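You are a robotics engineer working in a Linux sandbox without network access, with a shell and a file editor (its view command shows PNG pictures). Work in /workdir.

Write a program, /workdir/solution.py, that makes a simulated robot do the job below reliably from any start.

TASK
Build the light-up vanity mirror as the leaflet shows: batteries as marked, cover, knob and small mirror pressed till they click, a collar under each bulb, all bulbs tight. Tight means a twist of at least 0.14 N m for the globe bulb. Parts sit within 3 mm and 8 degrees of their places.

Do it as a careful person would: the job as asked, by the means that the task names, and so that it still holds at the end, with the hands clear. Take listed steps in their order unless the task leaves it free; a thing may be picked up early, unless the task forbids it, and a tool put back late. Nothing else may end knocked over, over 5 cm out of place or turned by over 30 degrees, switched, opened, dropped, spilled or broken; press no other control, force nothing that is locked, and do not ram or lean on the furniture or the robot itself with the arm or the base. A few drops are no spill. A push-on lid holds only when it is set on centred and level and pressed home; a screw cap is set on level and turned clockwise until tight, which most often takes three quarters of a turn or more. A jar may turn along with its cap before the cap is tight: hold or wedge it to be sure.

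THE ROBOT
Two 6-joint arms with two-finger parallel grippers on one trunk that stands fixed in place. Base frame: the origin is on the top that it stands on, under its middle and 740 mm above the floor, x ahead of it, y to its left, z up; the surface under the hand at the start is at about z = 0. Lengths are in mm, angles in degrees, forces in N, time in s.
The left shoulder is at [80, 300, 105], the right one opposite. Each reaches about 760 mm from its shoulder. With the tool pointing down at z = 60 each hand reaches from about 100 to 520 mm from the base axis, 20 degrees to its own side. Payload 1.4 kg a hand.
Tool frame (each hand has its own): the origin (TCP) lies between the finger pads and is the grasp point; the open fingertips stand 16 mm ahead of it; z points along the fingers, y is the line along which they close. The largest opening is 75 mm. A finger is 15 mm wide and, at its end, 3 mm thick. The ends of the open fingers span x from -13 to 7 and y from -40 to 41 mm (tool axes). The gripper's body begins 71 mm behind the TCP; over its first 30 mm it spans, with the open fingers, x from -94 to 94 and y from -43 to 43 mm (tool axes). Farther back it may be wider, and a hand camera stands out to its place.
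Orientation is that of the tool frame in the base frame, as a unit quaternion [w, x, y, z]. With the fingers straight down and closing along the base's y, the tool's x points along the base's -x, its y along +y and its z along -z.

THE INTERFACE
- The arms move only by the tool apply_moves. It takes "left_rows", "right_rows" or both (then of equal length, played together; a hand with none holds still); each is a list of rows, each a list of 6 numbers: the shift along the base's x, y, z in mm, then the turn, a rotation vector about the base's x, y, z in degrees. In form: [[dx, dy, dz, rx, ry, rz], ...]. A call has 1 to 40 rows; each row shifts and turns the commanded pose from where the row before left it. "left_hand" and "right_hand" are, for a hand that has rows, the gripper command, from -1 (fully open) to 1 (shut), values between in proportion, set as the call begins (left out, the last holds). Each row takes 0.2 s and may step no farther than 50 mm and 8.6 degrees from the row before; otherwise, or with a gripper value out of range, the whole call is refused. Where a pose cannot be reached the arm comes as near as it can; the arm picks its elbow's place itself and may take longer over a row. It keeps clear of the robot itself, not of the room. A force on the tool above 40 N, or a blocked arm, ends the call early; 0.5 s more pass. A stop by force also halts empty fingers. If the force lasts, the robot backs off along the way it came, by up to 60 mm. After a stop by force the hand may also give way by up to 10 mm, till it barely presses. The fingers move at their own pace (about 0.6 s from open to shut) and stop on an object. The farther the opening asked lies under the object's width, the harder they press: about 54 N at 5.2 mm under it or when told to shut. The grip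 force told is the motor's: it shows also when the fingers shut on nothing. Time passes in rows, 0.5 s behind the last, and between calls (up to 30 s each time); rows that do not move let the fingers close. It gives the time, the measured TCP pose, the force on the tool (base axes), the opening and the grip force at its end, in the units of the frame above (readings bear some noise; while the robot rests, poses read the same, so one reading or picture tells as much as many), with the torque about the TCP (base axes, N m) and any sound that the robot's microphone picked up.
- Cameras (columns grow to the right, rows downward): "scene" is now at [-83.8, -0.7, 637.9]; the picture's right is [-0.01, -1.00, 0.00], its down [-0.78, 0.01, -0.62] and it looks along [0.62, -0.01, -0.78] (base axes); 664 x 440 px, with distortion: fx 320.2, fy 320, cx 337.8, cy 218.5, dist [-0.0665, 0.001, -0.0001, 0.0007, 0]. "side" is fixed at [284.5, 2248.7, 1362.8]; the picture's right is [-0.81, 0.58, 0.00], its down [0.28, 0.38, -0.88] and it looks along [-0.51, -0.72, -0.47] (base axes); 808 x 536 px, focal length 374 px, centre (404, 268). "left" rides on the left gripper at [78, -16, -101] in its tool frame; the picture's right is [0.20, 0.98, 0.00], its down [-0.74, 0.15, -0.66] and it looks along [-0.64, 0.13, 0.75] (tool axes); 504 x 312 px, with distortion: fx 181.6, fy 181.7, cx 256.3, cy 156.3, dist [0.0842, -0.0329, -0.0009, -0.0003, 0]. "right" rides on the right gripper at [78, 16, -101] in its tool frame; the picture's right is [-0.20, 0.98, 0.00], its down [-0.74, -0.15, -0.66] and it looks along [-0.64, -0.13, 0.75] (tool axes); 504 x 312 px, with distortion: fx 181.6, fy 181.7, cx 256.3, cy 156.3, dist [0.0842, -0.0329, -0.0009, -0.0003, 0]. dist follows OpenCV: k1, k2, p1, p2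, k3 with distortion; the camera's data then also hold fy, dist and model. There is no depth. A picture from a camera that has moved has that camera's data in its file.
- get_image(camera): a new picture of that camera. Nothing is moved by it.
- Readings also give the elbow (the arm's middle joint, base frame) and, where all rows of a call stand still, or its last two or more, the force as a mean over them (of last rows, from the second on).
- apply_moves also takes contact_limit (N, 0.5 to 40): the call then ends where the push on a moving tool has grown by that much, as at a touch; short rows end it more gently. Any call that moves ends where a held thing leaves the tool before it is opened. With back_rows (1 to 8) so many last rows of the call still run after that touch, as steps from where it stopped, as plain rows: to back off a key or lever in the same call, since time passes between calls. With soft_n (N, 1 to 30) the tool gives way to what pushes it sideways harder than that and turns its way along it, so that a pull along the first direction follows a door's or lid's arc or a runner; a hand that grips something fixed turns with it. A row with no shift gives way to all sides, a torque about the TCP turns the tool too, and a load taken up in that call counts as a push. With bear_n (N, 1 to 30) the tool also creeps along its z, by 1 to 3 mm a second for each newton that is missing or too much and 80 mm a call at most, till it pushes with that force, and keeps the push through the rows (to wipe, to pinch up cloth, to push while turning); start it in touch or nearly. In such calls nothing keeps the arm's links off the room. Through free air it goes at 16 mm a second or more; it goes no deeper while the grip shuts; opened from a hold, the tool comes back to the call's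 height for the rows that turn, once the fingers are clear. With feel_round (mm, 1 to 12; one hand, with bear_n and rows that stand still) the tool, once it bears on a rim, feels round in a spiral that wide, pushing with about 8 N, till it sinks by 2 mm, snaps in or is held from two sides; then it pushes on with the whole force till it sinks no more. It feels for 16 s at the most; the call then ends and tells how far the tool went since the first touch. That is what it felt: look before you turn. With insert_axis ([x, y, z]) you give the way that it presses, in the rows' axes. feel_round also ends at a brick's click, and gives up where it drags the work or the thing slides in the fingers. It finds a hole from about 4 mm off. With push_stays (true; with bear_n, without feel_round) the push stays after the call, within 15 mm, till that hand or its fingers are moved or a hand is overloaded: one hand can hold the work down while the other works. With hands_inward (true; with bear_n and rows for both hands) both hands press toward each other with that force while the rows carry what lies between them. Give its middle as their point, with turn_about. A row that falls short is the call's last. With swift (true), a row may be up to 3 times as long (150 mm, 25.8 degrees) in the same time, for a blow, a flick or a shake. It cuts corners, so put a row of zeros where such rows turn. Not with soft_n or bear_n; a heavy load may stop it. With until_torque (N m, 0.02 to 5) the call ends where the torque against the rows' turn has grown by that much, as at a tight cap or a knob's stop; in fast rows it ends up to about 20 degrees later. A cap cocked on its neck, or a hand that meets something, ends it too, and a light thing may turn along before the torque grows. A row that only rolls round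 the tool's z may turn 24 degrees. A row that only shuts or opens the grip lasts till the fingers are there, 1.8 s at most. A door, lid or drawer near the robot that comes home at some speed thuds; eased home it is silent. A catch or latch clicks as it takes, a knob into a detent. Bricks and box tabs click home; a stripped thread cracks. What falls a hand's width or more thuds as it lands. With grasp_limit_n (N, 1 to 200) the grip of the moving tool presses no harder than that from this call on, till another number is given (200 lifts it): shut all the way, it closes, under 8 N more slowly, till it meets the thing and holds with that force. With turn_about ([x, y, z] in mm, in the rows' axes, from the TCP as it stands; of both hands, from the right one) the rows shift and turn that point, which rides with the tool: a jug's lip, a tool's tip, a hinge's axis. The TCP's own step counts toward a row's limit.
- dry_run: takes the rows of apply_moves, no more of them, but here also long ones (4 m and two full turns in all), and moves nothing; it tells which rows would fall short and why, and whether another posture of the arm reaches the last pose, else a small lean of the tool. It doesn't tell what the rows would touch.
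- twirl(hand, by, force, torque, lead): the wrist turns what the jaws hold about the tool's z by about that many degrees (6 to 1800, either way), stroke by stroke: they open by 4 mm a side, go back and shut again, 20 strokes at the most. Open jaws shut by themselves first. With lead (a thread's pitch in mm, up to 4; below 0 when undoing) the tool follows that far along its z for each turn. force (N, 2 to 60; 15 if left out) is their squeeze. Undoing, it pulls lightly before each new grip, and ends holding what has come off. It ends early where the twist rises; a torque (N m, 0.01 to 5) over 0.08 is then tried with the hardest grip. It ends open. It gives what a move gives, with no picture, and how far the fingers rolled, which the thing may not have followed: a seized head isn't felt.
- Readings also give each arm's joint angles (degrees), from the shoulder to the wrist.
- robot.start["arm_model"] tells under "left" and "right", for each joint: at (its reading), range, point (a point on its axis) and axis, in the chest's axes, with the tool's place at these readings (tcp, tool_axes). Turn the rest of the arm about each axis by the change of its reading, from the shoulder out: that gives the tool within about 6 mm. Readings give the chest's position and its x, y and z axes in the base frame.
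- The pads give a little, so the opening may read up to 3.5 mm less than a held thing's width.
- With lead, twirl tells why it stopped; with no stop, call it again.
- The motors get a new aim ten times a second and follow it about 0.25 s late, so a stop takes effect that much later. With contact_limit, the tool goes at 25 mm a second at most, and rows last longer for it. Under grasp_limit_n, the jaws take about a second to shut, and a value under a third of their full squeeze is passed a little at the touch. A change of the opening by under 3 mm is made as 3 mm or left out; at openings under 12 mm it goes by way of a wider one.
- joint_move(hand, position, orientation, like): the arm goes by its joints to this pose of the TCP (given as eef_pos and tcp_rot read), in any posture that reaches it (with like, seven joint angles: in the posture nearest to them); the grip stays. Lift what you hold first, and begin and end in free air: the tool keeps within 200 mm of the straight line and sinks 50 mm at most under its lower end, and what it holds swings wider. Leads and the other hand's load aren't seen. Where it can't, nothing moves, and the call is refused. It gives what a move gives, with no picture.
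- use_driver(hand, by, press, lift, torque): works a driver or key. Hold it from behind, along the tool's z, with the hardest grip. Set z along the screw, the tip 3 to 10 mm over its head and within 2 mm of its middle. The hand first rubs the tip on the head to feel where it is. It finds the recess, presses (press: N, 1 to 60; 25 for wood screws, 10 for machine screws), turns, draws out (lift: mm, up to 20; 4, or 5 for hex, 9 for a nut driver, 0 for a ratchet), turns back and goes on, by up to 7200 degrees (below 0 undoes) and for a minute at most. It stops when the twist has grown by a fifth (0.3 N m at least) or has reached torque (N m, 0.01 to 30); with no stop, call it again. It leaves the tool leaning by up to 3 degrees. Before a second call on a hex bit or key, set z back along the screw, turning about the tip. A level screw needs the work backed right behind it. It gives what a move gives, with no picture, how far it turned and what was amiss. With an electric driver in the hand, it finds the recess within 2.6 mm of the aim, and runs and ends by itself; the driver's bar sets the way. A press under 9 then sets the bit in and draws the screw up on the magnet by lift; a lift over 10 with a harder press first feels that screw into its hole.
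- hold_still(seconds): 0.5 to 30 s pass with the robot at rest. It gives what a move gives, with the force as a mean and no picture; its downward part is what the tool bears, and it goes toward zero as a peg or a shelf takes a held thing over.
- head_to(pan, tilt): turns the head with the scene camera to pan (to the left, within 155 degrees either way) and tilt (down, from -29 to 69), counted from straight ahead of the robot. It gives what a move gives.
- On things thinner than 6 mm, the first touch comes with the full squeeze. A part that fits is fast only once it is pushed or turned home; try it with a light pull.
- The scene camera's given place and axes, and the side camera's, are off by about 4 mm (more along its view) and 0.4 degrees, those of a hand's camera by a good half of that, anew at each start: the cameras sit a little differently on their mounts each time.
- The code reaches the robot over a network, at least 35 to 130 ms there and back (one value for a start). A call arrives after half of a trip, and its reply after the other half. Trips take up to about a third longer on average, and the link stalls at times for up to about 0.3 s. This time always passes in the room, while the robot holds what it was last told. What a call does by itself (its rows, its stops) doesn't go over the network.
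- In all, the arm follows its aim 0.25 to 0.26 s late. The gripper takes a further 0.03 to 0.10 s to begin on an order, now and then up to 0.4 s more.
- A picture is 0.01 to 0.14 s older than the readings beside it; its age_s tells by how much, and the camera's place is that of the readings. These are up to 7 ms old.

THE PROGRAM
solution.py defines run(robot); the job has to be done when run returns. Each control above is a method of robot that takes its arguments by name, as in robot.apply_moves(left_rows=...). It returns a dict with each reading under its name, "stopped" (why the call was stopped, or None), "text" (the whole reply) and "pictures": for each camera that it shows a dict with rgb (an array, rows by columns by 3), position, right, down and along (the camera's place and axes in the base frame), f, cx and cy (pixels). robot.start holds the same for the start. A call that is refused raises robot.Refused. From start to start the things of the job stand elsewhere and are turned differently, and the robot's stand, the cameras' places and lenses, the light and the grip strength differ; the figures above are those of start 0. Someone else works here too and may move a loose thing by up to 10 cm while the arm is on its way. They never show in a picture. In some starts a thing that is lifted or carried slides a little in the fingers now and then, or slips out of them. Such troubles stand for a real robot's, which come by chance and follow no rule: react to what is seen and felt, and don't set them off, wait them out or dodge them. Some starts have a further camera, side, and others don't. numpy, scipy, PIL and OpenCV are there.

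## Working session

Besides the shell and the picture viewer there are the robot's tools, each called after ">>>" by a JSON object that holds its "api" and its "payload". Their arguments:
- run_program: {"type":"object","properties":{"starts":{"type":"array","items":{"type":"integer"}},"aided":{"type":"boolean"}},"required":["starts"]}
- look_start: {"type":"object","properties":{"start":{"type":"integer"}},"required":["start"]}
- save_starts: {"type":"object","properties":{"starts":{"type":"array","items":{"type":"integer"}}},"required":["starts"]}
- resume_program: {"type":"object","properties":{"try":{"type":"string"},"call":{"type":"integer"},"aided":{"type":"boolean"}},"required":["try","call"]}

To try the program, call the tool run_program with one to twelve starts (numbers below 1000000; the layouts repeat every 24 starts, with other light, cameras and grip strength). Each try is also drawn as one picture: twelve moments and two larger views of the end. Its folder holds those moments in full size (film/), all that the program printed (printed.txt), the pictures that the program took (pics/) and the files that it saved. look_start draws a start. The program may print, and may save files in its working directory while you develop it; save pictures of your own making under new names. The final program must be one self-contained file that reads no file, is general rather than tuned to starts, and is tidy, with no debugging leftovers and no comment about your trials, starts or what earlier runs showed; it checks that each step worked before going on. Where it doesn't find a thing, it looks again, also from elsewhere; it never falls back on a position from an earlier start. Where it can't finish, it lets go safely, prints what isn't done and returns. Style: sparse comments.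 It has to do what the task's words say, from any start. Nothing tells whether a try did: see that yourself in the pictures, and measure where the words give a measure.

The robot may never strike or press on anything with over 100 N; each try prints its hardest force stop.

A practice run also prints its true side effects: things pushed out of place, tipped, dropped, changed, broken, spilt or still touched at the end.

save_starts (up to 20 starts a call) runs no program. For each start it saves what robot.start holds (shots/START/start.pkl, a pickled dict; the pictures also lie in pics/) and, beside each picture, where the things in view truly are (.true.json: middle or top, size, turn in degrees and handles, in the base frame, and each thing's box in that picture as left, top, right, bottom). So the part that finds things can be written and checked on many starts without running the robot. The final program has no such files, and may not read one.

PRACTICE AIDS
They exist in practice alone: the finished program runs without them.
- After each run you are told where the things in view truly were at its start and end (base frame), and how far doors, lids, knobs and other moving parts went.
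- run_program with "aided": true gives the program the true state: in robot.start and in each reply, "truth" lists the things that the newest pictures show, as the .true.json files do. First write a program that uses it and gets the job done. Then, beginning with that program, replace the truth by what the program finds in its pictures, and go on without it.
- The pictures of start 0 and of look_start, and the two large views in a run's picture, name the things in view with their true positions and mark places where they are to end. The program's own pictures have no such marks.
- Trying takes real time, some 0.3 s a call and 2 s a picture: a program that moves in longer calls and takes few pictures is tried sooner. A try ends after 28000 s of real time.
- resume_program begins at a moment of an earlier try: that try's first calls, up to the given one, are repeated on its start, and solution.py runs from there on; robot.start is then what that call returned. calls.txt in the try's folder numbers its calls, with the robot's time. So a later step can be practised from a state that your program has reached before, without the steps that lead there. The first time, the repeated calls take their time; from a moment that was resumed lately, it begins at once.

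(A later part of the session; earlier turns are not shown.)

```bash
cd /workdir; cat src/f_bench.py src/f_find.py
```

```text
# ------------------------------------- the bench: what is where, and getting about

class Bench:
    """Tracks the frame and the arms' errors in one Kalman filter, and plans free moves."""

    def __init__(self, robot):
        self.robot, self.random = robot, np.random.default_rng(0)
        n = len(ERROR_MEAN)
        self.x = np.r_[ERROR_MEAN, ERROR_MEAN, 0, 0, 0]
        self.P = np.diag(np.r_[ERROR_SD, ERROR_SD, 0, 0, 0] ** 2)
        self.slots = {'left': np.arange(n), 'right': np.arange(n, 2 * n)}
        self.arms = [Arm(robot, 'left', self.x[:n]), Arm(robot, 'right', self.x[n:2 * n])]
        self.board, self.surveyed, self.parts, self.seats = None, False, [], []
        self.suspects, self.snags, self.searches = [], [], 0
        for arm in self.arms:
            self.gauge(arm, robot.start['pictures'][arm.name]['rgb'])

    def frame(self, x=None):
        x = self.x[-3:] if x is None else x
        return pose((x[0], x[1], 0)) @ turn(Z, x[2])

    def doubt(self, shift, spin):
        self.P[-3:, -3:] += np.diag([shift, shift, spin]) ** 2

    def other(self, arm):
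        return self.arms[arm is self.arms[0]]

    def nearest(self, T):
        return min(self.arms, key=lambda arm: norm((T - arm.foot)[:2, 3]))

    def arm_solids(self, arm, a):
        return [Solid(pose(ball[:3]), (0, 0, 0), ball[3]) for ball in body_balls(arm, a, np.array([[-10, 0, -80, 115.]]))]

    def solids(self, arm, without=()):
        solids = [Solid(pose((-10, 0, 300)), (60, 300))]
        for a in self.arms:
            solids += [Solid(a.base() @ pose((5, 0, 70)), (52, 70)), Solid(a.base(), (24, 79, 47), 25)]
        if arm:
            solids += self.arm_solids(self.other(arm), self.other(arm).angles())
        if self.board is None:
            return solids + [Solid(pose(), (900, 1500, 125)), Solid(pose((1000, 0, 0)), (490, 1500, 280))]
        solids += board_solids(self.board) + frame_solids(self.frame())
        if arm:
            leaflet = board_solids(self.board)[1]
            solids += [Solid(leaflet.T, leaflet.half, 18)] + [Solid(pose(), (900, 1500, 90))] * (not self.surveyed)
        return solids + [s for part in self.parts if part not in without and not part.holder
                         for s in part.solids()]

    def hand(self, arm, opening=None):
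        balls = hand_balls(arm, arm.opening if opening is None else opening)
        return np.vstack([balls, carried(arm.held.T, arm.held.balls)]) if arm.held else balls

    def room(self, arm, a, hand=None, solids=None):
        hand = self.hand(arm) if hand is None else hand
        outer = clearance(body_balls(arm, a, hand), self.solids(arm) if solids is None else solids)
        return np.minimum(outer, inner_room(a, hand) + 10)

    def route(self, arm, goal):
        """The shortest path in joint angles that keeps clear, else the least tight one, else None."""
        start, hand, solids = arm.angles(), self.hand(arm), self.solids(arm)
        ends = self.room(arm, np.array([start, goal]), hand, solids)
        inside = lambda a: np.clip(a, LOW + 4, HIGH - 4)
        up = lambda a, k: inside(a + k * np.array([0, -1, -.2, .2, 0, 0]))
        folded = lambda a: np.r_[a[0], HOME[1:4], a[4:]]
        near = lambda a, spread: inside(a + self.random.normal(0, spread, 6))
        vias = [[]] + [via for k in (4, 9, 16, 26) for via in
                       ([up(start, k)], [up(goal, k)], [up(start, k), up(goal, k)],
                        [up((start + goal) / 2, k)], [up(start, k), folded(goal)],
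                        [folded(start), up(goal, k)])]
        vias += [[up(start, k), folded(start), folded(goal), up(goal, k)] for k in (9, 22)]
        vias += [[up(start, 5), near((start + goal) / 2, 25), up(goal, 5)] for _ in range(40)]
        vias += [[near(up(start, 16), 7), near(arm.home, 15), near(up(goal, 16), 7)] for _ in range(20)]
        corners = [np.array([start, *via, goal]) for via in vias]
        best = (-14, None)
        for c in sorted(corners, key=lambda c: norm(np.diff(c, axis=0) * [1, 1, 1, .6, .5, .4], axis=1).sum()):
            path = np.vstack([np.linspace(a, b, int(abs(b - a).max() / 2.5) + 2)[1:] for a, b in zip(c, c[1:])])
            way = np.cumsum(norm(np.diff(forward(np.vstack([start, path]))[:, :3, 3], axis=0), axis=1))
            need = np.minimum(26, np.minimum(ends[0] + .25 * way, ends[1] + .25 * (way[-1] - way)))
            spare = (self.room(arm, path, hand, solids) - need).min()
            if spare > -3:
                return path
            if spare > best[0]:
                best = (spare, path)
        return best[1]

    def travel(self, arm, goal, rest=1):
        path = self.route(arm, goal)
        if path is None:
            raise Trouble('no free way')
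        arm.learn(arm.glide(path, rest=rest))

    def park(self, arm):
        if abs(arm.angles() - arm.home).max() > 4:
            self.travel(arm, arm.home, 0)

    def lookouts(self, arm, target, distance, tilt, count=2500):
        """Joint angles from which the camera sees the target above the fingertips."""
        draw = lambda a, b: self.random.uniform(a, b, count)
        T = (pose(target) @ turn(Z, draw(0, 360)) @ turn(Y, 180 - tilt * np.sqrt(draw(0, 1)))
             @ turn(Z, draw(0, 360)) @ pose(np.outer(draw(*distance), -Z))
             @ turn(X, draw(-28, -14)) @ turn(Y, draw(-22, 22)))
        a = arm.solve(T @ inv(arm.mount()))
        keep = (arm.margin(a) > 4) & (stretch(a) < .1)
        return a[keep], T[keep]

    def visit(self, arm, a, cost):
        """Go to the cheapest of these joint angles that there is a way to; tells whether there was one."""
        a = a[np.argsort(cost + .1 * norm((a - arm.angles()) * [1, 1, 1, .6, .5, .4], axis=1))][:600]
        for goal in a[self.room(arm, a) > 28][:18:3]:
            if (path := self.route(arm, goal)) is not None:
                arm.learn(arm.glide(path, rest=1))
                return True
        return False

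    def face(self, arm, target, distance, tilt=60):
        self.park(self.other(arm))
        a, T = self.lookouts(arm, target, distance, tilt)
        return self.visit(arm, a, angle(T[:, :3, 3] - target, Z))

    def blank(self, arm, rgb=None):
        view = View(arm, np.zeros((*arm.size, 3)) if rgb is None else rgb, arm.camera(arm.state(), arm.errors))
        view.block(carried(arm.tool(), group) for group in hand_groups(arm, arm.opening))
        return view

    def snap(self, arm):
        view = self.blank(arm, self.robot.get_image(camera=arm.name)['pictures'][arm.name]['rgb'])
        for a in self.arms:
            balls = body_balls(a, a.angles(), np.array([[-20, 0, -75, 95.]]))
            view.block([balls[:3], balls[3:8]] + ([] if a is arm else [balls[8:]]))
        return view

    def look(self, arm):
        view = self.snap(arm)
        self.register(view)
        return view

    def register(self, view, slack=1):
        """Correct the filter by the frame's edges, if the view shows enough of them."""
        arm, frame = view.arm, self.frame()
        slots = np.r_[self.slots[arm.name], np.arange(len(self.x) - 3, len(self.x))]
        self.P[slots[:6], slots[:6]] += .012 ** 2
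        self.doubt(.05, .02)
        seen_as = lambda x: frame @ inv(self.frame(x[-3:])) @ arm.camera(view.state, x[:-3])
        view.T = guess = seen_as(self.x[slots])
        view.local = None
        H = np.zeros((6, len(self.x)))
        H[:, slots] = np.array([gap(seen_as(self.x[slots] + .01 * e), guess) for e in np.eye(len(slots))]).T / .01
        slack = max(slack, min(14, 30 * view.vagueness()))
        S = H @ self.P @ H.T + (slack * np.diag([.3] * 3 + [.07] * 3)) ** 2
        probes = apply(frame, PROBES)
        shown = view.shows(probes)
        if shown.sum() < 25:
            return False
        depth = view.depth.copy()
        view.block(part.spheres(arm.tool()) for part in self.parts if part.holder in (None, arm))
        steps = self.random.multivariate_normal(np.zeros(6), S, 12)
        blur = np.mean([norm(view.project(probes[shown], moved(guess, s)) - view.project(probes[shown]), axis=1)
                        for s in steps])
        if blur > 4:
            view.T = moved(guess, self.search(view, probes, S))
        told, good, total = fit_frame(view, frame, guess, S, (5, 3, 2, 2) if blur > 1.5 else (3, 2, 2))
        step, view.depth = gap(view.T, guess), depth
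        view.quality = good, total, step @ np.linalg.solve(S, step)
        if good < max(20, .4 * total) or view.quality[2] > 45:
            view.T = guess
            return False
        gain = self.P @ H.T @ np.linalg.inv(S)
        self.x += gain @ step
        self.P -= gain @ (S - np.linalg.inv(np.linalg.inv(S) + told / 2)) @ gain.T
        self.P = (self.P + self.P.T) / 2
        view.local = inv(frame) @ view.T
        view.T = self.frame() @ view.local
        for part in self.parts:
            if part.place is not None:
                part.T = self.frame() @ part.sitting()
        return True

    def search(self, view, probes, S):
        """A rough camera correction, by ever narrower random draws."""
        mean, spread = np.zeros(6), S * 1.5
        for blur, count in ((3, 2500), (2, 1000), (1.5, 600), (1, 600)):
            steps = self.random.multivariate_normal(mean, spread, count)
            score = probe_scores(view, apply(inv(moved(view.T, steps)), probes), blur)
            top = steps[np.argsort(-score)[:14]]
            mean, spread = top[0], np.cov(top.T) * .6 + spread * .03
        return mean

    def find_frame(self, view):
        """Look for the frame anywhere on the table."""
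        spots = np.array(list(itertools.product(range(150, 560, 12), range(-800, 800, 12), range(-30, 31, 10))))
        spots = spots[view.shows(spots * [1, 1, 0])]
        frames = pose(spots * [1, 1, 0]) @ turn(Z, spots[:, 2])
        score = np.concatenate([probe_scores(view, apply(inv(view.T) @ T, PROBES), 2.5)
                                for T in np.array_split(frames, len(frames) // 2000 + 1)]) if len(spots) else []
        x, P = self.x.copy(), self.P.copy()
        for _ in range(3):
            if not len(spots) or score.max() < .3:
                break
            best = spots[score.argmax()]
            self.x[-3:], self.P[-3:], self.P[:, -3:] = best, 0, 0
            self.doubt(25, 5)
            if self.register(view) and view.quality[0] > max(70, .55 * view.quality[1]):
                return True
            self.x[:], self.P = x, P.copy()
            score[norm(spots[:, :2] - best[:2], axis=1) < 40] = 0
        return False

    def balance(self, view):
        points = apply(self.frame(), PROBES[PROBE_TONES > 0])
        colours = sample(view.rgb, view.project(points[view.shows(points)]))
        view.arm.white = np.percentile(colours, 65, axis=0).astype(np.float32)
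        view.maps = {}

    def gauge(self, arm, rgb):
        """Place the camera on the hand by the outline of the open fingers."""
        slots, view = self.slots[arm.name][23:29], View(arm, rgb, arm.mount())
        points, tangents, outward = finger_edges(arm.opening)
        information, shift = np.diag(ERROR_SD[23:29] ** -2), np.zeros(6)
        for reach in (6, 4, 3, 2):
            found, n, strength, _ = view.edges(points, tangents, outward, 'light', 1, reach)
            residuals = lambda x: ((view.project(points, moved(view.T, x)) - found) * n).sum(1)[strength > .025]
            x, told, r = solve_pose(residuals, 6, information, -shift, reach / 5, 3)
            shift, view.T = shift + x, moved(view.T, x)
        if (abs(r) < .4).sum() > 35:
            self.x[slots] = shift
            self.P[np.ix_(slots, slots)] = np.linalg.inv(information + told / 2)

    def unfold(self):
        for arm in self.arms:
            arm.glide(np.linspace(arm.angles(), arm.angles() - [0, 12, 0, 0, 0, 0], 4)[1:])
            arm.glide(np.linspace(arm.angles(), arm.home, 20)[1:], **{f'{arm.name}_hand': .9})

    def calibrate(self):
        """Find the frame, and learn each arm's errors by looking at it from all round."""
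        for y, x in ((150, 280), (450, 280), (-200, 280), (-500, 280), (0, 200), (300, 380), (650, 250),
                     (-300, 380), (100, 400), (-700, 250)):
            arm = self.arms[y < 0]
            if self.face(arm, np.array([x, y, 0.]), (380, 460), 45) and self.find_frame(view := self.snap(arm)):
                break
            self.park(arm)
        else:
            raise Trouble('the mirror frame is not to be seen')
        self.board, views = self.frame(), [view]
        for arm in (arm, self.other(arm)):
            self.park(self.other(arm))
            taken = np.zeros((0, 6))
            for k in range(9):
                middle = apply(self.frame(), [(-30, 0, 30)])[0]
                a, T = self.lookouts(arm, middle, (340, 520) if k < 2 else (220, 420), 58, 6000)
                novelty = norm((a[:, None] - taken) * [1, 1, 1, 1, 1, .6], axis=2).min(1, initial=90)
                if not self.visit(arm, a, .025 * angle(T[:, :3, 3] - middle, Z) ** 2 - novelty):
                    continue
                view = self.snap(arm)
                if self.register(view):
                    self.balance(view)
                    views.append(view)
                    self.board = self.frame()
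                taken = np.vstack([taken, arm.angles()])
                if sum(v.arm is arm for v in views) >= 6:
                    break
        return views

    def cells(self, on_frame=False, beyond=0):
        cells = apply(self.board, spots(range(-320 - beyond, 281, 25), range(-525 - beyond, 526 + beyond, 25), 20))
        free = clearance(np.c_[cells + 40 * Z, 0 * cells[:, 0]][:, None], self.solids(None, self.parts)) > 0
        free &= np.min([norm(cells - arm.foot[:3, 3], axis=1) for arm in self.arms], 0) < 780
        return cells[free & (cells[:, 0] > -.4 * beyond) & (on_frame | (frame_solids(self.frame())[0].distance(cells) > 0))]

    def survey(self, cells):
        """Pictures that show each of the cells from two or more places."""
        need, views = np.full(len(cells), 1.5), []

        def worth(T):
            sight = T[..., None, :3, 3] - cells
            far = norm(sight, axis=-1)
            hidden = np.any([board_solids(self.board)[1].distance(cells + k * sight) < 10 for k in (.15, .35, .6)], 0)
            return np.minimum(1, (330 / far) ** 2 * (sight[..., 2] / far) ** 1.5) * ~hidden

        for arm in sorted(self.arms, key=lambda a: abs(a.angles() - a.home).max() < 4):
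            own = cells[:, 1] * arm.foot[1, 3] > 0
            if not own.any():
                continue
            self.park(self.other(arm))
            targets = self.random.choice(cells[own], 70)
            a, T = map(np.concatenate, zip(*(self.lookouts(arm, t, (230, 380), 60, 150) for t in targets)))
            keep = self.random.permutation(len(a))[:500]
            keep = keep[self.room(arm, a[keep]) > 40]
            a, T = a[keep], T[keep]
            blank = self.blank(arm)
            p = apply(inv(T), cells)
            gives = worth(T) * blank.shows(apply(blank.T, p.reshape(-1, 3)).reshape(p.shape))
            gives *= gives > .15
            for _ in range(8 + len(cells) // 400):
                gain = np.minimum(gives, need)[:, own].sum(1)
                if not len(gain) or gain.max() < 9:
                    break
                best = (gain - .05 * norm(a - arm.angles(), axis=1)).argmax()
                if self.visit(arm, a[best, None], 0):
                    views.append(self.look(arm))
                    need = np.maximum(0, need - gives[best] * views[-1].shows(cells))
                gives[norm(T[:, :3, 3] - T[best, :3, 3], axis=1) < 70] = 0
        self.surveyed = True
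        return views

    def floor(self, points):
        return support(self.board, self.frame(), points)

    def settle(self, part, T, views, reaches):
        """Fit a resting part; it is taken to lie level unless it looks much more like being propped up."""
        floors = self.floor(apply(T, part.balls[:, :3]))
        rests = [pose((*T[:2, 3], floors.mean() + part.half)) @ turn(Z, heading(T[:3, 0]))]
        starts, loose, doubt = [T], rests[0], .1 * (np.ptp(floors) == 0)
        if isinstance(part, Bulb):
            for stand in self.stands():
                if norm(stand - T[:3, 3]) < 13:
                    mean = pose((*T[:2, 3], stand[2]))
                    return fit_part(part, pose(T[:3, 3]), views, mean, (9, 9, 2, .2, .2, .2), reaches)
            drops = {12.2, floors[0] - floors[-1] + 12.2}
            rests = [pose((*T[:2, 3], floors[0] + part.half)) @ turn(Z, heading(T[:3, 2]))
                     @ turn(Y, np.degrees(np.arccos(min(1, drop / 43)))) for drop in drops]
            starts, loose, doubt = [pose(T[:3, 3], rest[:3, :3]) for rest in rests], T, .17
        spread = (9, 9, 1.8 + 9 * max(view.vagueness() for view in views), 1.5, 1.5, 9)
        fits = [fit_part(part, S, views, rest, spread, reaches) for S, rest in zip(starts, rests)]
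        level = max(fits, key=lambda fit: fit[1])
        propped = fit_part(part, T, views, loose, (9, 9, 5, 12, 12, 9), (3, *reaches))
        return propped if propped[1] > level[1] + doubt else level

    def stands(self):
        """Where the globe of a loose, upright bulb can be."""
        return np.vstack([apply(self.board, [(*xy, 57) for xy in RACK_HOLES]),
                          apply(self.frame(), [(*xy, Bulb.lodge) for xy in SOCKETS])])

    def grounded(self, part):
        """The part's pose, lifted out of what it lies on."""
        floors = [s for s in self.solids(None, self.parts) if s.floor]
        return raised(part.T, max(0, -clearance(part.spheres(None), floors)))

    def candidates(self, kind, cells, views):
        rest = pose(cells + np.outer(self.floor(cells) + kind.half, Z))
        if kind is Bulb:
            holes = [p for p in self.stands() if norm(cells[:, :2] - p[:2], axis=1).min() < 15]
            p = np.vstack([rest[:, :3, 3], rest[:, :3, 3] + 13 * Z, *holes])
            p = p[colour_scores([('white', 1, 8 * circle(3))], pose(p), views) > .5]
            score = globe_scores(p, views)
            return [T for i in peaks(score, p, 25, 12, .2) for T in neck_poses(p[i], views)]
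        if len(kind.yaws) > 1:
            middle = [(kind.marks[0][0], 1, np.array([(0, 0, kind.half / 2)]))]
            rest = rest[colour_scores(middle, rest, views) > .4]
            rest = rest[::1 + len(rest) // 1500]
            rest = (rest[:, None] @ turn(Z, kind.yaws)).reshape(-1, 4, 4)
        else:
            colour, _, points = kind.marks[0]
            rest = rest[colour_scores([(colour, 1, points[::4])], rest, views) > .15]
        score = colour_scores(kind.marks, rest, views)
        return [rest[i] for i in peaks(score, rest[:, :3, 3], 14, 2 * kind.count + 3, .25)]

    def examine(self, part, views, reaches=(3, 2, 2)):
        """Refit a resting part, and score how surely it lies there."""
        part.T, share = self.settle(part, part.T, views, reaches)
        part.score = share * min(1, colour_scores(part.marks, part.T[None], views)[0] + .25)
        return part.score

    def loose(self):
        return [part for part in self.parts if part.place is None and not part.holder]

    def detect(self, cells, views, kinds=KINDS):
        """All loose parts that the views show near the cells, best first."""
        fine = (cells[:, None] * [1, 1, 0] + spots(*[np.arange(-10.5, 11, 4.2)] * 2, 0)).reshape(-1, 3)
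        fixed = [s for s in self.solids(None, self.parts) if not s.floor]
        fitted = [part for part in self.parts if part.place is not None]
        found, kept = [], []
        for kind in kinds:
            for part in map(kind, self.candidates(kind, fine, views)):
                near = best_views(part, part.T, views, 4)
                if not near or self.examine(part, near) < .2:
                    continue
                free = lambda solids: all(s.distance(part.T[:3, 3]) > part.half - 4 for s in solids)
                if (part.score > .5 or free(fixed)) and all(free(p.solids()) for p in fitted):
                    found.append(part)
        for part in sorted(found, key=lambda p: -p.score):
            if not any(map(part.overlaps, kept)):
                kept.append(part)
        return kept

    def scan(self, cells, views=()):
        """Look the cells over and renew what is known of the loose parts there."""
        views = [*views, *self.survey(cells)]
        for view in views:
            view.T = view.arm.camera(view.state, view.arm.errors) if view.local is None else self.frame() @ view.local
        found = self.detect(cells, views)
        for old in self.loose():
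            same = [part for part in found if part.overlaps(old)]
            for part in same:
                part.failures = old.failures
            if same or norm(cells[:, :2] - old.T[:2, 3], axis=1).min() < 18:
                self.parts.remove(old)
        self.parts += found
        for kind in KINDS:
            same = sorted((p for p in self.parts if type(p) is kind), key=lambda p: -p.score - (p.place is not None))
            self.parts = [p for p in self.parts if p not in same[kind.count:] or p.score > .45]
```

```bash
cd /workdir; cat src/g_plan.py; cat dev/harness.py; nproc; free -g
```

```text
# ---------------------------------------------------------- choosing a grasp

Plan = collections.namedtuple('Plan', 'cost arm part grasp goal')


def away(T, height):
    """Tool poses raised within the plane between the fingers."""
    y = T[..., :3, 1]
    return pose(height * unit(Z - y[..., 2:] * y)) @ T


class Planner(Bench):
    def rate(self, arm, part, T, opening, rise):
        """The cost of putting the tool at each pose from above; infinite where it can't."""
        cost = np.full(len(T), np.inf)
        a, above = arm.solve(T), arm.solve(away(T, rise))
        margin = np.minimum(arm.margin(a), arm.margin(above))
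        ok = (margin > 2.5) & (T[:, 2, 2] < -.45)
        if not ok.any():
            return cost
        other = self.other(arm)
        solids = self.solids(None, [part]) + self.arm_solids(other, other.home)
        near = [s for s in solids if s.distance(T[ok][:, :3, 3]).min() < 330]
        floors, things = [s for s in near if s.floor], [s for s in near if not s.floor]
        hand = hand_balls(arm, opening)
        low, high = body_balls(arm, a[ok], hand), body_balls(arm, above[ok], hand)
        fingers = np.arange(2 * len(FINGER)) + low.shape[1] - len(hand)
        room = np.minimum(clearance(low, things, table=False), clearance(high, things, table=False))
        body = np.minimum(clearance(np.delete(low, fingers, 1), floors + things), inner_room(a[ok], hand))
        tips = clearance(low[:, fingers], floors)
        penalty = (40 * np.exp(-room / 2.5) + 40 * np.exp(-body / 5) + 30 * np.exp(-margin[ok] / 5)
                   + .008 * angle(T[ok][:, :3, 2], -Z) ** 2 + .02 * abs(a[ok][:, 5]) + 12 * stretch(a[ok]))
        aside = np.min([clearance(low[:, fingers] + [*d, 0], floors) for d in 3.5 * circle(4)], 0)
        penalty += 18 * (aside < 0)
        for snag in self.snags:
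            skew = 90 - abs(90 - angle(T[ok][:, :3, 1], snag[:3, 1]))
            penalty += 45 * np.exp(-(norm((T[ok] - snag)[:, :3, 3], axis=1) / 18) ** 2 - (skew / 20) ** 2)
        cost[ok] = np.where((room > 1 - 2.5 * min(2, part.failures)) & (body > 3) & (tips > .5), penalty, np.inf)
        return cost

    def outlook(self, arm, T):
        """A cost for seeing little of the frame from these tool poses."""
        p = apply(inv(T @ arm.mount()) @ self.frame(), PROBES[::3])
        x, y = p[..., 0] / p[..., 2], p[..., 1] / p[..., 2]
        seen = (p[..., 2] > 30) & (abs(x) < 1.25) & (abs(y) < .8) & ((y < -.2) | (abs(x) > .55))
        return 25 * np.exp(-seen.sum(-1) / 12)

    def carry_plan(self, arm, part, start, goals, later=None):
        """The cheapest grasp to take the part at start and set it at one of the goals.

        later is what each goal will cost afterwards; without it the goals are on the frame.
        """
        options = []
        for family in part.grasps(later is None):
            cost = family.cost + self.rate(arm, part, start @ family.T, family.spread, 30)
            cost += self.random.uniform(0, 8 * part.failures, len(cost))
            options += [family._replace(T=G, cost=c) for G, c in zip(family.T, cost) if c < np.inf]
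        best, known = Plan(np.inf, arm, part, None, None), {}
        for grasp in sorted(options, key=lambda grasp: grasp.cost):
            if grasp.cost + (0 if later is None else later.min()) >= best.cost:
                break
            T = goals @ grasp.T
            keys = [t.tobytes() for t in (T + 1e-7).round(2) + 0]
            if any(key not in known for key in keys):
                cost = self.rate(arm, part, T, grasp.width + 8, 22)
                known.update(zip(keys, cost + (self.outlook(arm, T) if later is None else later)))
            cost = grasp.cost + np.array([known[key] for key in keys])
            if cost.min() < best.cost:
                best = Plan(cost.min(), arm, part, grasp, goals[cost.argmin()])
        return best

    def adapted(self, plan, goals):
        """The goal to head for, now that it is known how the part sits in the hand."""
        arm, part = plan.arm, plan.part
        goals = np.concatenate([plan.goal[None], goals])
        T = goals @ inv(part.T)
        cost = self.rate(arm, part, raised(T, 3), arm.opening + 8, 20) + self.outlook(arm, T)
        if arm.margin(arm.solve(raised(T[0], np.array([0, 22])))).min() > 1:
            cost[0] = min(cost[0] - 10, 99 if norm(gap(part.T, inv(plan.grasp.T))[3:]) < 9 else np.inf)
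        if np.isinf(cost.min()):
            raise Trouble(f'the {part.name} sits badly in the fingers')
        return goals[cost.argmin()]

    def direct_plan(self, part, start, goal):
        arms = [arm for arm in self.arms if max(norm((T - arm.foot)[:2, 3]) for T in (start, goal)) < 720]
        plans = [self.carry_plan(arm, part, start, goal @ part.alike()) for arm in arms]
        return min(plans + [Plan(np.inf, None, part, None, None)], key=lambda plan: plan.cost)

    def free_spots(self, part, arms):
        """Poses in which the part can lie for a while, handy for these arms."""
        points = apply(self.board, spots(range(-280, 181, 20), range(-420, 421, 20), 0))
        points[:, 2] = self.floor(points)
        things = [s for s in self.solids(None, [part]) if not s.floor] + frame_solids(self.frame())[:1]
        room = clearance(np.c_[points + 25 * Z, 0 * points[:, 0] + 35][:, None], things, False)
        merit = 2 * room - sum(abs(norm(points - arm.foot[:3, 3], axis=1) - 290) for arm in arms)
        poses = []
        for i in peaks(np.where((room > 8) & (points[:, 0] > 90), merit + 1e3, 0), points, 45, 30, 0):
            T = pose(points[i]) @ part.rests()
            balls = carried(T, part.balls)
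            level = (self.floor(balls[:, None, :, :3] + 22 * circle(4)[:, None]) == points[i, 2]).all((1, 2))
            poses.append(T[level & (clearance(balls, things, False) > 16)])
        return np.concatenate([T for T in poses if len(T)][:5] + [np.zeros((0, 4, 4))])

    def relay_plan(self, part, goal):
        """The cheapest way to lay the part down where it is easier to take to the goal."""
        arm, alike = self.nearest(part.T), part.alike()
        rests = self.free_spots(part, (arm, self.nearest(goal)))
        later = np.array([self.direct_plan(part, T, goal).cost for T in rests])
        keep = np.argsort(later)[:14]
        if not np.isfinite(later).any():
            return Plan(np.inf, arm, part, None, None)
        return self.carry_plan(arm, part, part.T, (rests[keep, None] @ alike).reshape(-1, 4, 4),
                               np.repeat(later[keep], len(alike)))

    def drag_plan(self, part):
        """An arm, a pose of its shut fingertips on the part, and a shift to a handier spot."""
        arm = self.nearest(part.T)
        balls, foot = part.spheres(None), arm.foot[:3, 3]
        points = [part.T[:3, 3] + 4 * Z] if isinstance(part, Collar) else []
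        points += sorted(balls[:, :3] + balls[:, 3:] * Z, key=lambda p: norm(p - foot) - 9 * p[2])[:3]
        things = [s for s in self.solids(None, [part]) if not s.floor] + frame_solids(self.frame())[:1]
        shifts = np.vstack([length * circle(18) for length in (55, 110)])
        room = np.array([clearance(carried(pose(k * shifts), balls), things, False) for k in (.2, .4, .6, .8, 1)])
        toll = (.3 * abs(norm(part.T[:3, 3] + shifts - foot, axis=1) - 330) - 3 * np.minimum(room.min(0), 3)
                - np.minimum(room[-1], 25) + self.random.uniform(0, 2 * part.failures, len(shifts)))
        spin, pitch, roll = combinations(range(-24, 25, 8), range(0, 63, 4), range(-105, 106, 15))
        for point in points:
            T = (pose(point) @ turn(Z, heading(point - foot) + spin) @ turn(Y, -pitch) @ DOWN @ turn(Z, roll)
                 @ pose((-2, 0, -16)))
            first = self.rate(arm, part, T, 0, 12)
            T, first = T[first < np.inf], first[first < np.inf]
            for shift in shifts[np.argsort(toll)[:6]] if len(T) else ():
                cost = first + sum(self.rate(arm, part, pose(k * shift) @ T, 0, 12) for k in (.5, 1))
                if cost.min() < np.inf:
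                    return arm, T[cost.argmin()], shift
        raise Trouble(f'the {part.name} is out of reach')

    def sweep_plan(self, arm, part):
        """The best clockwise sweep of the tool round a standing bulb, in the bulb's axes."""
        best = (-np.inf, None)
        for tilt in (0, 9, -9, 17, -17, 25, -25, 33, -33):
            G = turn(Z, np.arange(360, -180, -5)) @ turn(Y, tilt) @ DOWN @ pose((0, 0, -4))
            T = self.frame() @ part.place @ G
            cost = np.maximum(*(self.rate(arm, part, raised(T, h), 54, 20) for h in (0, part.lodge - part.seat)))
            good = (cost - .008 * tilt ** 2 < 15)[1:] & (abs(np.diff(arm.solve(T), axis=0)).max(1) < 11)
            for start in np.flatnonzero(good[:72]):
                count = np.r_[good[start:start + 32], False].argmin()
                merit = count - cost[start + 1:start + count + 1].mean()
                if count > 5 and merit > best[0]:
                    best = (merit, G[start + 1:start + count + 1])
        return best


# ======== development harness
import pickle, traceback, time, os
LOG=open('log.txt','w')
def log(*a):
    with np.printoptions(precision=1,suppress=True,linewidth=200): print(*a,file=LOG,flush=True)
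TN={'globe bulb':'Bulb','dimmer knob':'Knob','battery':'Battery','magnifying mirror':'Mirror','battery cover':'Cover','bulb collar':'Collar'}
FRT=np.array([(345,70),(295,220),(345,-230),(295,120),(345,20),(345,170),(345,120),(295,320),(295,520)])
def six(T): return np.r_[T[:3,3],heading(T[:3,0]),angle(T[:3,2],Z)]
def centre(p,T): return apply(T,[(0,0,-13 if isinstance(p,Bulb) else 0)])[0]
class Spy:
    def __init__(s,robot): s.r=robot; s.n=0; s.last=None; s.start=robot.start; s.Refused=robot.Refused; s.clock=0; s.truth=None
    def __getattr__(s,k):
        f=getattr(s.r,k)
        def g(*a,**kw):
            t0=time.time()
            try: r=s.last=f(*a,**kw)
            except s.Refused as e: log('   REFUSED',k,str(e)[:200]); raise
            SPENT[k]=SPENT.get(k,0)+np.array([1,time.time()-t0]); s.n+=1; s.clock=r.get('clock',s.clock)
            if k=='get_image': s.truth=r.get('truth')
            odd={x:r[x] for x in r if x not in s.start and x not in ('truth','taken','stops so far') and 'joints allow' not in x and 'mean force' not in x}
            if k!='dry_run' and (r.get('stopped') or odd): log('   call',s.n,k,odd or r.get('stopped'))
            return r
        return g
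def pack(v): return dict(n=v.n,h=v.arm.name,state=v.state,opening=v.opening,T=v.T,local=v.local,quality=v.quality,depth=cv2.imencode('.png',v.depth.astype(np.uint16))[1],truth=v.truth,held=v.held,mount=v.mount,frame=v.frame,fits=v.fits)
HOVER=[]; _glide=Arm.glide
def glide(s,route,step=32,*a,**k):
    b=(s.name,JOB.robot.n,step,s.command.copy(),s.read.copy(),s.angles(),np.array(route[-1]),s.drag.copy()); r=_glide(s,route,step,*a,**k)
    if step<=3: HOVER.append(b+(s.command.copy(),s.read.copy(),s.angles()))
    return r
Arm.glide=glide
_resync=Arm.resync
def resync(s):
    b=s.read.copy(); c=JOB.robot.clock; _resync(s)
    if abs(s.read-b).max()>.35: log('  resync',s.name,s.read-b,'lead',s.command-s.read,'%.1fs'%(JOB.robot.clock-c))
Arm.resync=resync
import resource
OUT=[]; SPENT={}; VIEWS=[]; _fit=fit_part; _print=print
def fit_part(part,T,views,*a):
    r=_fit(part,T,views,*a)
    if views and hasattr(views[-1],'fits') and True: views[-1].fits[1:]=[]; views[-1].fits.append((type(part).__name__,inv(views[-1].T)@r[0],r[1]))
    return r
def print(*a,**k):
    if 'file' not in k: log('PRINT',*a)
    _print(*a,**k)
_Assembly=Assembly
class Assembly(_Assembly):
    def origin(s): return np.r_[FRT[norm(FRT-s.board[:2,3],axis=1).argmin()],0]
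    def true(s,part,local):
        c=[(np.array(t['centre'])-s.origin(),t) for t in s.robot.truth or [] if TN.get(t['name'])==type(part).__name__]
        if not c: return ''
        c,t=min(c,key=lambda c:norm(c[0]-centre(part,local))); return 'true %s y%.0f t%.0f'%(c.astype(int).tolist(),t['yaw'],t['tilt'])
    def snap(s,arm):
        v=super().snap(arm); v.n=s.robot.n; v.truth=s.robot.truth; v.held=arm.held and arm.held.name; v.mount=arm.mount(); v.frame=s.frame(); v.fits=[]
        VIEWS.append(v)
        while len(VIEWS)>2+len(OUT): OUT.append(pack(VIEWS[len(OUT)])); VIEWS[len(OUT)-1]=None
        return v
    def scan(s,cells,views=()):
        old=s.loose(); super().scan(cells,views); F=inv(s.frame())
        log('SCAN',len(cells),'call',s.robot.n,' '.join('%s%.0f(%d,%d,%d)'%(p.name[:3],100*p.score,*(F@p.T)[:3,3].round()) for p in s.loose() if p not in old))
    def choose(s,seat):
        s.plans=getattr(s,'plans',0)+1
        t=time.process_time(); plan,final=super().choose(seat); p=plan.part
        log('PLAN' if final else 'RELAY',p.name,plan.arm.name,'cost %.0f spread %.0f tilts %.0f %.0f'%(plan.cost,plan.grasp.spread,angle((p.T@plan.grasp.T)[:3,2],-Z),angle((plan.goal@plan.grasp.T)[:3,2],-Z)),six(inv(s.frame())@p.T),'->',(inv(s.frame())@plan.goal)[:3,3],'%.0fs'%(time.process_time()-t),'call',s.robot.n)
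        return plan,final
    def spot(s,part,view):
        try: super().spot(part,view)
        finally: view.fits.insert(0,(type(part).__name__,inv(view.T)@part.T,part.score)); L=inv(s.frame())@part.T; log('  spot',view.n,'%.2f'%part.score,centre(part,L),'t%.0f'%angle(L[:3,2],Z),s.true(part,L))
    def grip(s,arm,opening,force=200):
        super().grip(arm,opening,force)
        if force==8: log('  shut',arm.opening,'z %.1f'%arm.tool()[2,3],s.miss)
    def weigh(s,arm,view,*a):
        super().weigh(arm,view,*a); p=arm.held; view.fits.insert(0,(type(p).__name__,inv(arm.mount())@p.T,p.share))
        if view.n!=getattr(s,'sighting',None): log('  weigh',view.n,gap(p.T,inv(p.grasp.T)),'%.2f'%view.fits[0][2],arm.opening)
    def sight(s,arm,*a):
        s.sighting=s.robot.n+1; v=super().sight(arm,*a); p=arm.held
        if p: L=s.seen(arm); log('  sight',v.n,centre(p,L),'lean %.1f'%s.lean(p,L),s.true(p,L),'| %d/%d %.2f'%(*v.quality[:2],v.fits[0][2]))
        return v
    def go(s,arm,T,step=14,**k):
        r=super().go(arm,T,step,**k)
        if arm.held and step<4: log('    go',six(s.seen(arm)),arm.reply[arm.name+'_ft_force'])
        if step==7: s.miss=gap(arm.tool(),T)[:3]
        return r
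    def peck(s,arm,aim):
        n=s.robot.n; super().peck(arm,aim); log('    peck',s.robot.n-n,aim[:3,3],'->',six(s.seen(arm)),arm.reply[arm.name+'_ft_force'])
    def press(s,arm):
        n=s.robot.n; super().press(arm); log('  press','clicked' if arm.clicked else 'NO CLICK',s.robot.n-n-1,six(s.seen(arm)) if arm.held else 'tips')
    def stroke(s,arm,T):
        t=super().stroke(arm,T); s.tw=getattr(s,'tw',[])+[t]; return t
    def screw(s,part):
        s.tw=[]; r=super().screw(part); log('  screw',r,part.turned,'idle %.2f'%s.tw[0],' '.join('%.0f'%(100*t) for t in s.tw[2::2]),s.true(part,part.place)); return r
    def confirm(s,arm,part):
        r=super().confirm(arm,part); v=VIEWS[-1]; L=inv(s.frame())@v.T@v.fits[-1][1]; log('  confirm',v.n,r,'%.2f'%v.fits[-1][2],gap(L,part.sitting())[:3],'%.1f'%s.lean(part,L),s.true(part,part.place)); return r
    def drag_plan(s,part):
        r=super().drag_plan(part); log('DRAG',part.name,r[0].name,six(inv(s.frame())@part.T),r[2],'call',s.robot.n); return r
    def recover(s):
        global TROUBLES; TROUBLES+=1
        if TROUBLES>MAXT: raise RuntimeError('too many troubles')
        super().recover()
    def unfold(s):
        if not RESUME: super().unfold()
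    def prepare(s):
        if not RESUME: return super().prepare()
        st=pickle.load(open(RESUME,'rb')); now=s.robot.r.start; s.__dict__.update(st)
        for a in s.arms: a.robot=s.robot; a.errors=s.x[s.slots[a.name][0]:s.slots[a.name][-1]+1]
        s.snags=getattr(s,'snags',[])
        for p in s.parts:
            if not hasattr(p,'fast'): p.fast=p.place is not None; p.turned=0
        s.robot.n=int(RESUME.split('/')[-1].split('.')[0])
    def fill(s,seat):
        if seat.done() or (ONLY and not ONLY(s.seats.index(seat))): return
        for a in s.arms: a.robot=None; a.reply={k:v for k,v in a.reply.items() if k!='pictures'}
        pickle.dump({k:v for k,v in s.__dict__.items() if k!='robot'},open('%d.state'%s.robot.n,'wb'))
        for a in s.arms: a.robot=s.robot
        log('== seat',s.seats.index(seat),seat.kind.name,'call',s.robot.n,'clock',s.robot.clock,'frame',s.x[-3:],*[(a.drag*100).T.astype(int).tolist() for a in s.arms if s.seats.index(seat)%6==0])
        super().fill(seat)
        if s.seats.index(seat)%6==0: log('MB',resource.getrusage(0).ru_maxrss//1024)
    def __init__(s,robot):
        global JOB; JOB=s
        global RESUME
        if robot.start['clock']>5:
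            import glob
            def dist(f):
                r=max((a.reply for a in pickle.load(open(f,'rb'))['arms']),key=lambda r:r['clock'])
                return abs(r['clock']-robot.start['clock'])+sum(norm(np.subtract(r[k],robot.start[k])) for k in ('left_eef_pos','right_eef_pos'))
            RESUME=min(glob.glob('/workdir/runs/*/*.state'),key=dist)
            log('RESUME',RESUME)
        if RESUME: robot.start=pickle.load(open(os.path.dirname(RESUME)+'/start.pkl','rb'))
        pickle.dump(robot.start,open('start.pkl','wb')); super().__init__(robot)
for _c in (Battery,Cover,Knob,Mirror,Collar,Bulb,Arm,Seat,Grasp): _c.__module__='kit'
import types, sys
sys.modules['kit']=_m=types.ModuleType('kit'); _m.__dict__.update({c.__name__:c for c in (Battery,Cover,Knob,Mirror,Collar,Bulb,Arm,Seat,Grasp)})
TROUBLES=0; MAXT=5; RESUME=None; ONLY=None; _run=run
def run(robot):
    t=time.time()
    try: _run(Spy(robot))
    except Exception: log(traceback.format_exc()); _print(traceback.format_exc()[-400:])
    B=JOB; log('END call',B.robot.n,'clock',B.robot.clock,'real %.0f'%(time.time()-t),'cpu %.0f'%time.process_time(),'MB',resource.getrusage(0).ru_maxrss//1024)
    out=OUT+[pack(v) for v in VIEWS[len(OUT):]]; pickle.dump(HOVER,open('hover.pkl','wb'))
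    pickle.dump(dict(views=out,x=B.x,P=B.P,board=B.board,white=[a.white for a in B.arms],lens=[a.lens for a in B.arms],mount=[a.given_mount for a in B.arms]),open('log.pkl','wb'))
2
               total        used        free      shared  buff/cache   available
Mem:               3           0           3           0           0           3
Swap:              0           0           0
```

```bash
cd /workdir; ls runs | tail -8; for s in 7 11 20; do echo "== $s"; grep -n -B8 -A6 "frame is not where" runs/034_start$s/log.txt | cut -c1-200; done
```

```text
030_start23
031_start23
032_start23
033_start23
034_start11
034_start18
034_start20
034_start7
== 7
267-  resync left [-0.1  0.2 -0.5  0.2  0.   0. ] lead [-0.   0.7 -0.7  0.7  0.4  0.7] 1.5s
268-  screw True 1255 idle 0.04 21 23 38 true [-45, 138, 65] y114 t0
269-== seat 17 bulb call 929 clock 1842.6 frame [332.   69.7  -0.3]
270-PLAN bulb left cost 44 spread 50 tilts 31 55 [178.4 284.3  28.   63.7  71.4] -> [ -45. -138.   78.] 11s call 929
271-  spot 933 0.61 [172.7 274.3  24.6] t73 true [173, 273, 25] y-121 t74
272-  spot 935 0.66 [173.4 272.9  21.4] t70 true [173, 273, 25] y-121 t74
273-  shut 38.9 z 36.5 [-1.   1.9  3.8]
274-  weigh 940 [ 1.6  0.3  3.  -0.   6.5  0.3] 0.73 38.9
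275:PRINT trying again: the frame is not where it was
276-  resync right [-0.2 -0.2  0.5 -0.3  0.2 -0.1] lead [-0.2 -0.6  0.5 -0.9  0.4 -0.2] 0.8s
277-SCAN 93 call 959 bul70(177,285,27)
278-RELAY bulb left cost 44 spread 60 tilts 3 0 [176.9 284.5  28.   63.8  71.1] -> [-221.     0.3   20. ] 11s call 959
279-   call 962 apply_moves {'left hand out of reach, approached as far as the arm can': "row 1 (row 1: the arm can't take that pose from this posture; short by 0.0 mm and 3.0 degrees)"}
280-PRINT trying again: the left arm was stopped: out of reach
281-  resync left [ -0.2   3.8 -12.3   2.5  -0.   -0.1] lead [ 0.1  0.8 -0.3  3.7 -0.  -0.1] 0.9s
282-PLAN bulb left cost 49 spread 50 tilts 18 60 [176.9 284.9  28.   63.8  71.1] -> [ -45. -138.   78.] 10s call 968
283-  spot 972 0.71 [173.5 275.9  20.4] t70 true [172, 273, 25] y-127 t74
284-  spot 974 0.70 [172.2 274.9  20.6] t70 true [172, 273, 25] y-127 t74
285-  shut 39.2 z 31.3 [-1.1  1.  -1.4]
286-  weigh 979 [ 3.2  0.2 -4.7  0.3  4.4 -0.5] 0.73 38.9
287:PRINT trying again: the frame is not where it was
288-SCAN 92 call 1002 bul77(178,283,27)
289-RELAY bulb left cost 47 spread 60 tilts 3 0 [178.4 282.9  28.   63.2  70.6] -> [-219.4 -180.4   20. ] 10s call 1002
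290-  spot 1006 0.85 [175.7 273.8  24.2] t72 true [173, 272, 25] y-129 t74
291-  spot 1008 0.70 [175.1 274.   22.7] t72 true [173, 272, 25] y-129 t74
292-  shut 38.9 z 30.8 [-1.4 -0.7 -1.7]
293-  weigh 1013 [ 1.1  0.4 -1.3 -0.3  4.7  0.6] 0.60 38.7
== 11
166-  confirm 454 True 0.63 [-0.7 -0.4  0.3] 1.4 true [25, 138, 39] y-29 t0
167-== seat 9 collar call 454 clock 735.1 frame [337.2 172.3   0.3]
168-PLAN collar right cost 8 spread 64 tilts 9 10 [ -91.3 -476.8   10.6    5.1    0.8] -> [  26. -138.   39.] 0s call 454
169-  resync right [-0.4 -0.2  0.4  0.2  0.2 -0.3] lead [-0.5 -0.1  0.1  0.4  0.7 -0.4] 0.7s
170-  spot 459 0.83 [ -90.2 -477.1    8.9] t1 true [-92, -477, 9] y87 t0
171-  spot 461 0.87 [ -90.7 -477.2   10. ] t1 true [-92, -477, 9] y87 t0
172-  shut 43.3 z 19.9 [0.8 0.2 0.4]
173-  weigh 466 [ 0.7  0.1 -2.  -0.2  0.1  0.1] 0.85 42.5
174:PRINT trying again: the frame is not where it was
175-SCAN 84 call 485 col74(-91,-477,10)
176-PLAN collar right cost 12 spread 64 tilts 11 10 [ 187.  -395.5   19.4   -0.2    0.9] -> [  26. -138.   39.] 0s call 485
177-  spot 489 0.79 [ 186.4 -394.3   18.6] t1 true [185, -394, 17] y107 t0
178-  spot 491 0.80 [ 185.9 -394.3   19.1] t1 true [185, -394, 17] y107 t0
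179-  shut 42.5 z 27.1 [ 0.4  0.4 -2.6]
180-  weigh 496 [-0.3  0.2 -2.9  0.1  0.2  0. ] 0.83 41.7
--
325-  shut 39.0 z 31.7 [-1.2  1.6  3.4]
326-  weigh 1194 [ 3.5 -0.  -0.1  0.   5.3 -0.5] 0.74 39.0
327-  weigh 1196 [ 3.4 -0.2 -1.6 -0.   1.3 -0. ] 0.53 39.0
328-PLAN bulb right cost 30 spread 60 tilts 18 55 [-197.5 -280.    20.    73.2   73.5] -> [ -45. -138.   78.] 0s call 1201
329-  spot 1205 0.70 [-208.3 -287.5   16.9] t73 true [-210, -287, 17] y-98 t74
330-  spot 1207 0.70 [-208.6 -287.    17. ] t73 true [-210, -287, 17] y-98 t74
331-  shut 39.4 z 22.8 [-0.8 -0.6 -0.2]
332-  weigh 1212 [-0.4 -0.1 -2.2 -0.2  0.4  0.3] 0.66 38.6
333:PRINT trying again: the frame is not where it was
334-  resync left [ 0.  -0.2 -0.6 -0.2  0.1 -0.1] lead [ 0.1 -0.7  0.5 -0.8  0.4 -0.3] 1.0s
335-SCAN 104 call 1233 bul49(-200,-281,20)
336-PLAN bulb right cost 28 spread 60 tilts 21 50 [-200.  -280.6   20.    21.2   71.2] -> [ -45. -138.   78.] 0s call 1233
337-  spot 1237 0.58 [-211.1 -285.8   16.2] t74 true [-210, -287, 17] y-98 t74
338-  spot 1239 0.60 [-210.7 -285.8   17.3] t73 true [-210, -287, 17] y-98 t74
339-  shut 39.0 z 22.4 [-0.8 -0.5 -1. ]
== 20
315-    peck 2 [ -45.  -137.5   92.6] -> [ -44.4 -138.5   92.    14.9    0.1] [-2.3, 3.9, -0.1]
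316-    peck 2 [ -41.  -136.5   92.6] -> [ -40.6 -137.4   91.9   15.     0.4] [-1.0, 3.5, 1.0]
317-  sight 1073 [ -43.5 -137.5   92.4] lean 5.5 true [-42, -141, 93] y7 t21 | 34/82 0.43
318-    peck 2 [ -44.5 -137.    92.6] -> [ -43.4 -137.1   91.9   15.3    0.4] [-1.0, 2.6, 1.6]
319-    peck 2 [ -48.  -139.    92.6] -> [ -47.4 -138.8   92.2   15.3    0.3] [-0.2, 1.7, 0.7]
320-    peck 4 [ -46.  -137.5   92.6] -> [ -44.1 -135.8   92.9   15.1    0.8] [-1.1, 1.3, 2.0]
321-    peck 2 [ -41.5 -136.    92.6] -> [ -41.  -135.8   92.    14.7    0.8] [-0.1, 2.7, 1.3]
322-    peck 3 [ -46.  -137.5   92.6] -> [ -45.  -137.4   92.3   15.3    0.6] [-1.5, 2.9, -0.1]
323:PRINT trying again: the frame is not where it was
324-SCAN 116 call 1106 bul32(-74,188,31)
325-PLAN bulb left cost 35 spread 60 tilts 23 50 [-74.  188.   48.2  81.   73.3] -> [ -45. -138.   78.] 10s call 1106
326-  spot 1110 0.47 [-67.1 179.4  32.7] t103 true [-75, 196, 32] y-112 t47
327-PRINT trying again: the bulb lies otherwise
328-RELAY bulb left cost 62 spread 49 tilts 45 14 [-76.9 187.8  35.2 -31.5 102.8] -> [-199.7 -200.5   20. ] 11s call 1116
329-  spot 1120 0.53 [-64.6 180.9  36.1] t66 true [-75, 196, 32] y-112 t47
```

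```bash
cd /workdir; cat dev/show.py; cat dev/ed.py; ls dev; ls runs/034_start7 | head -30; du -sh runs; df -h . | tail -1
```

```text
exec(open('dev/lib.py').read())
ims=[]; kw=eval('dict('+(sys.argv[2] if len(sys.argv)>2 else '')+')'); cols=kw.pop('cols',5)
for path,idx in eval(sys.argv[1]).items():
    D,B,V=load(path,lambda d:d['n'] in idx); ims+=[fitcrop(V[i],**kw) for i in idx if i in V]
mont(ims,'v/a.png',cols,1)
def sub(path, old, new, count=1):
    path='/workdir/src/'+path.replace('.py','')+'.py' if '/' not in path else path
    s=open(path).read(); assert old in s,(path,old); open(path,'w').write(s.replace(old,new,count))
def between(path, a, b, new):
    path='/workdir/src/'+path.replace('.py','')+'.py' if '/' not in path else path
    s=open(path).read(); i=s.index(a); j=s.index(b,i+1) if b else len(s); open(path,'w').write(s[:i]+new+s[j:])
b10.py
b11.py
b5.py
b6.py
b7.py
b8.py
b9.py
ba.py
base0.py
brief.sh
c1.py
c2.py
c3.py
c4.py
c5.py
c6.py
c7.py
c8.py
c9.py
e1.py
e2.py
e3.py
e4.py
e5.py
ed.py
err.py
err2.py
err3.py
err4.py
f1.py
f2.py
fake.py
geo0.py
h1.py
harness.py
kin0.py
l1.py
lib.py
lib0.py
mk.sh
mont.py
ov.py
p1.py
p2.py
p3.py
p4.py
probe1.py
seg.sh
show.py
src_old
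t1.py
t10.py
t13.py
t2.py
t3.py
t4.py
t5.py
t6.py
t7.py
t8.py
t9.py
vis0.py
x1.py
x2.py
x3.py
x4.py
x5.py
x6.py
x7.py
x8.py
y1.py
y2.py
120.state
167.state
208.state
238.state
270.state
301.state
326.state
351.state
389.state
414.state
440.state
515.state
594.state
63.state
687.state
809.state
90.state
929.state
calls.txt
film
film.png
hover.pkl
log.pkl
log.txt
pics
printed.txt
solution.py
start.pkl
1.8G	runs
/dev/vda        252G  3.3G   78G   4% /
```

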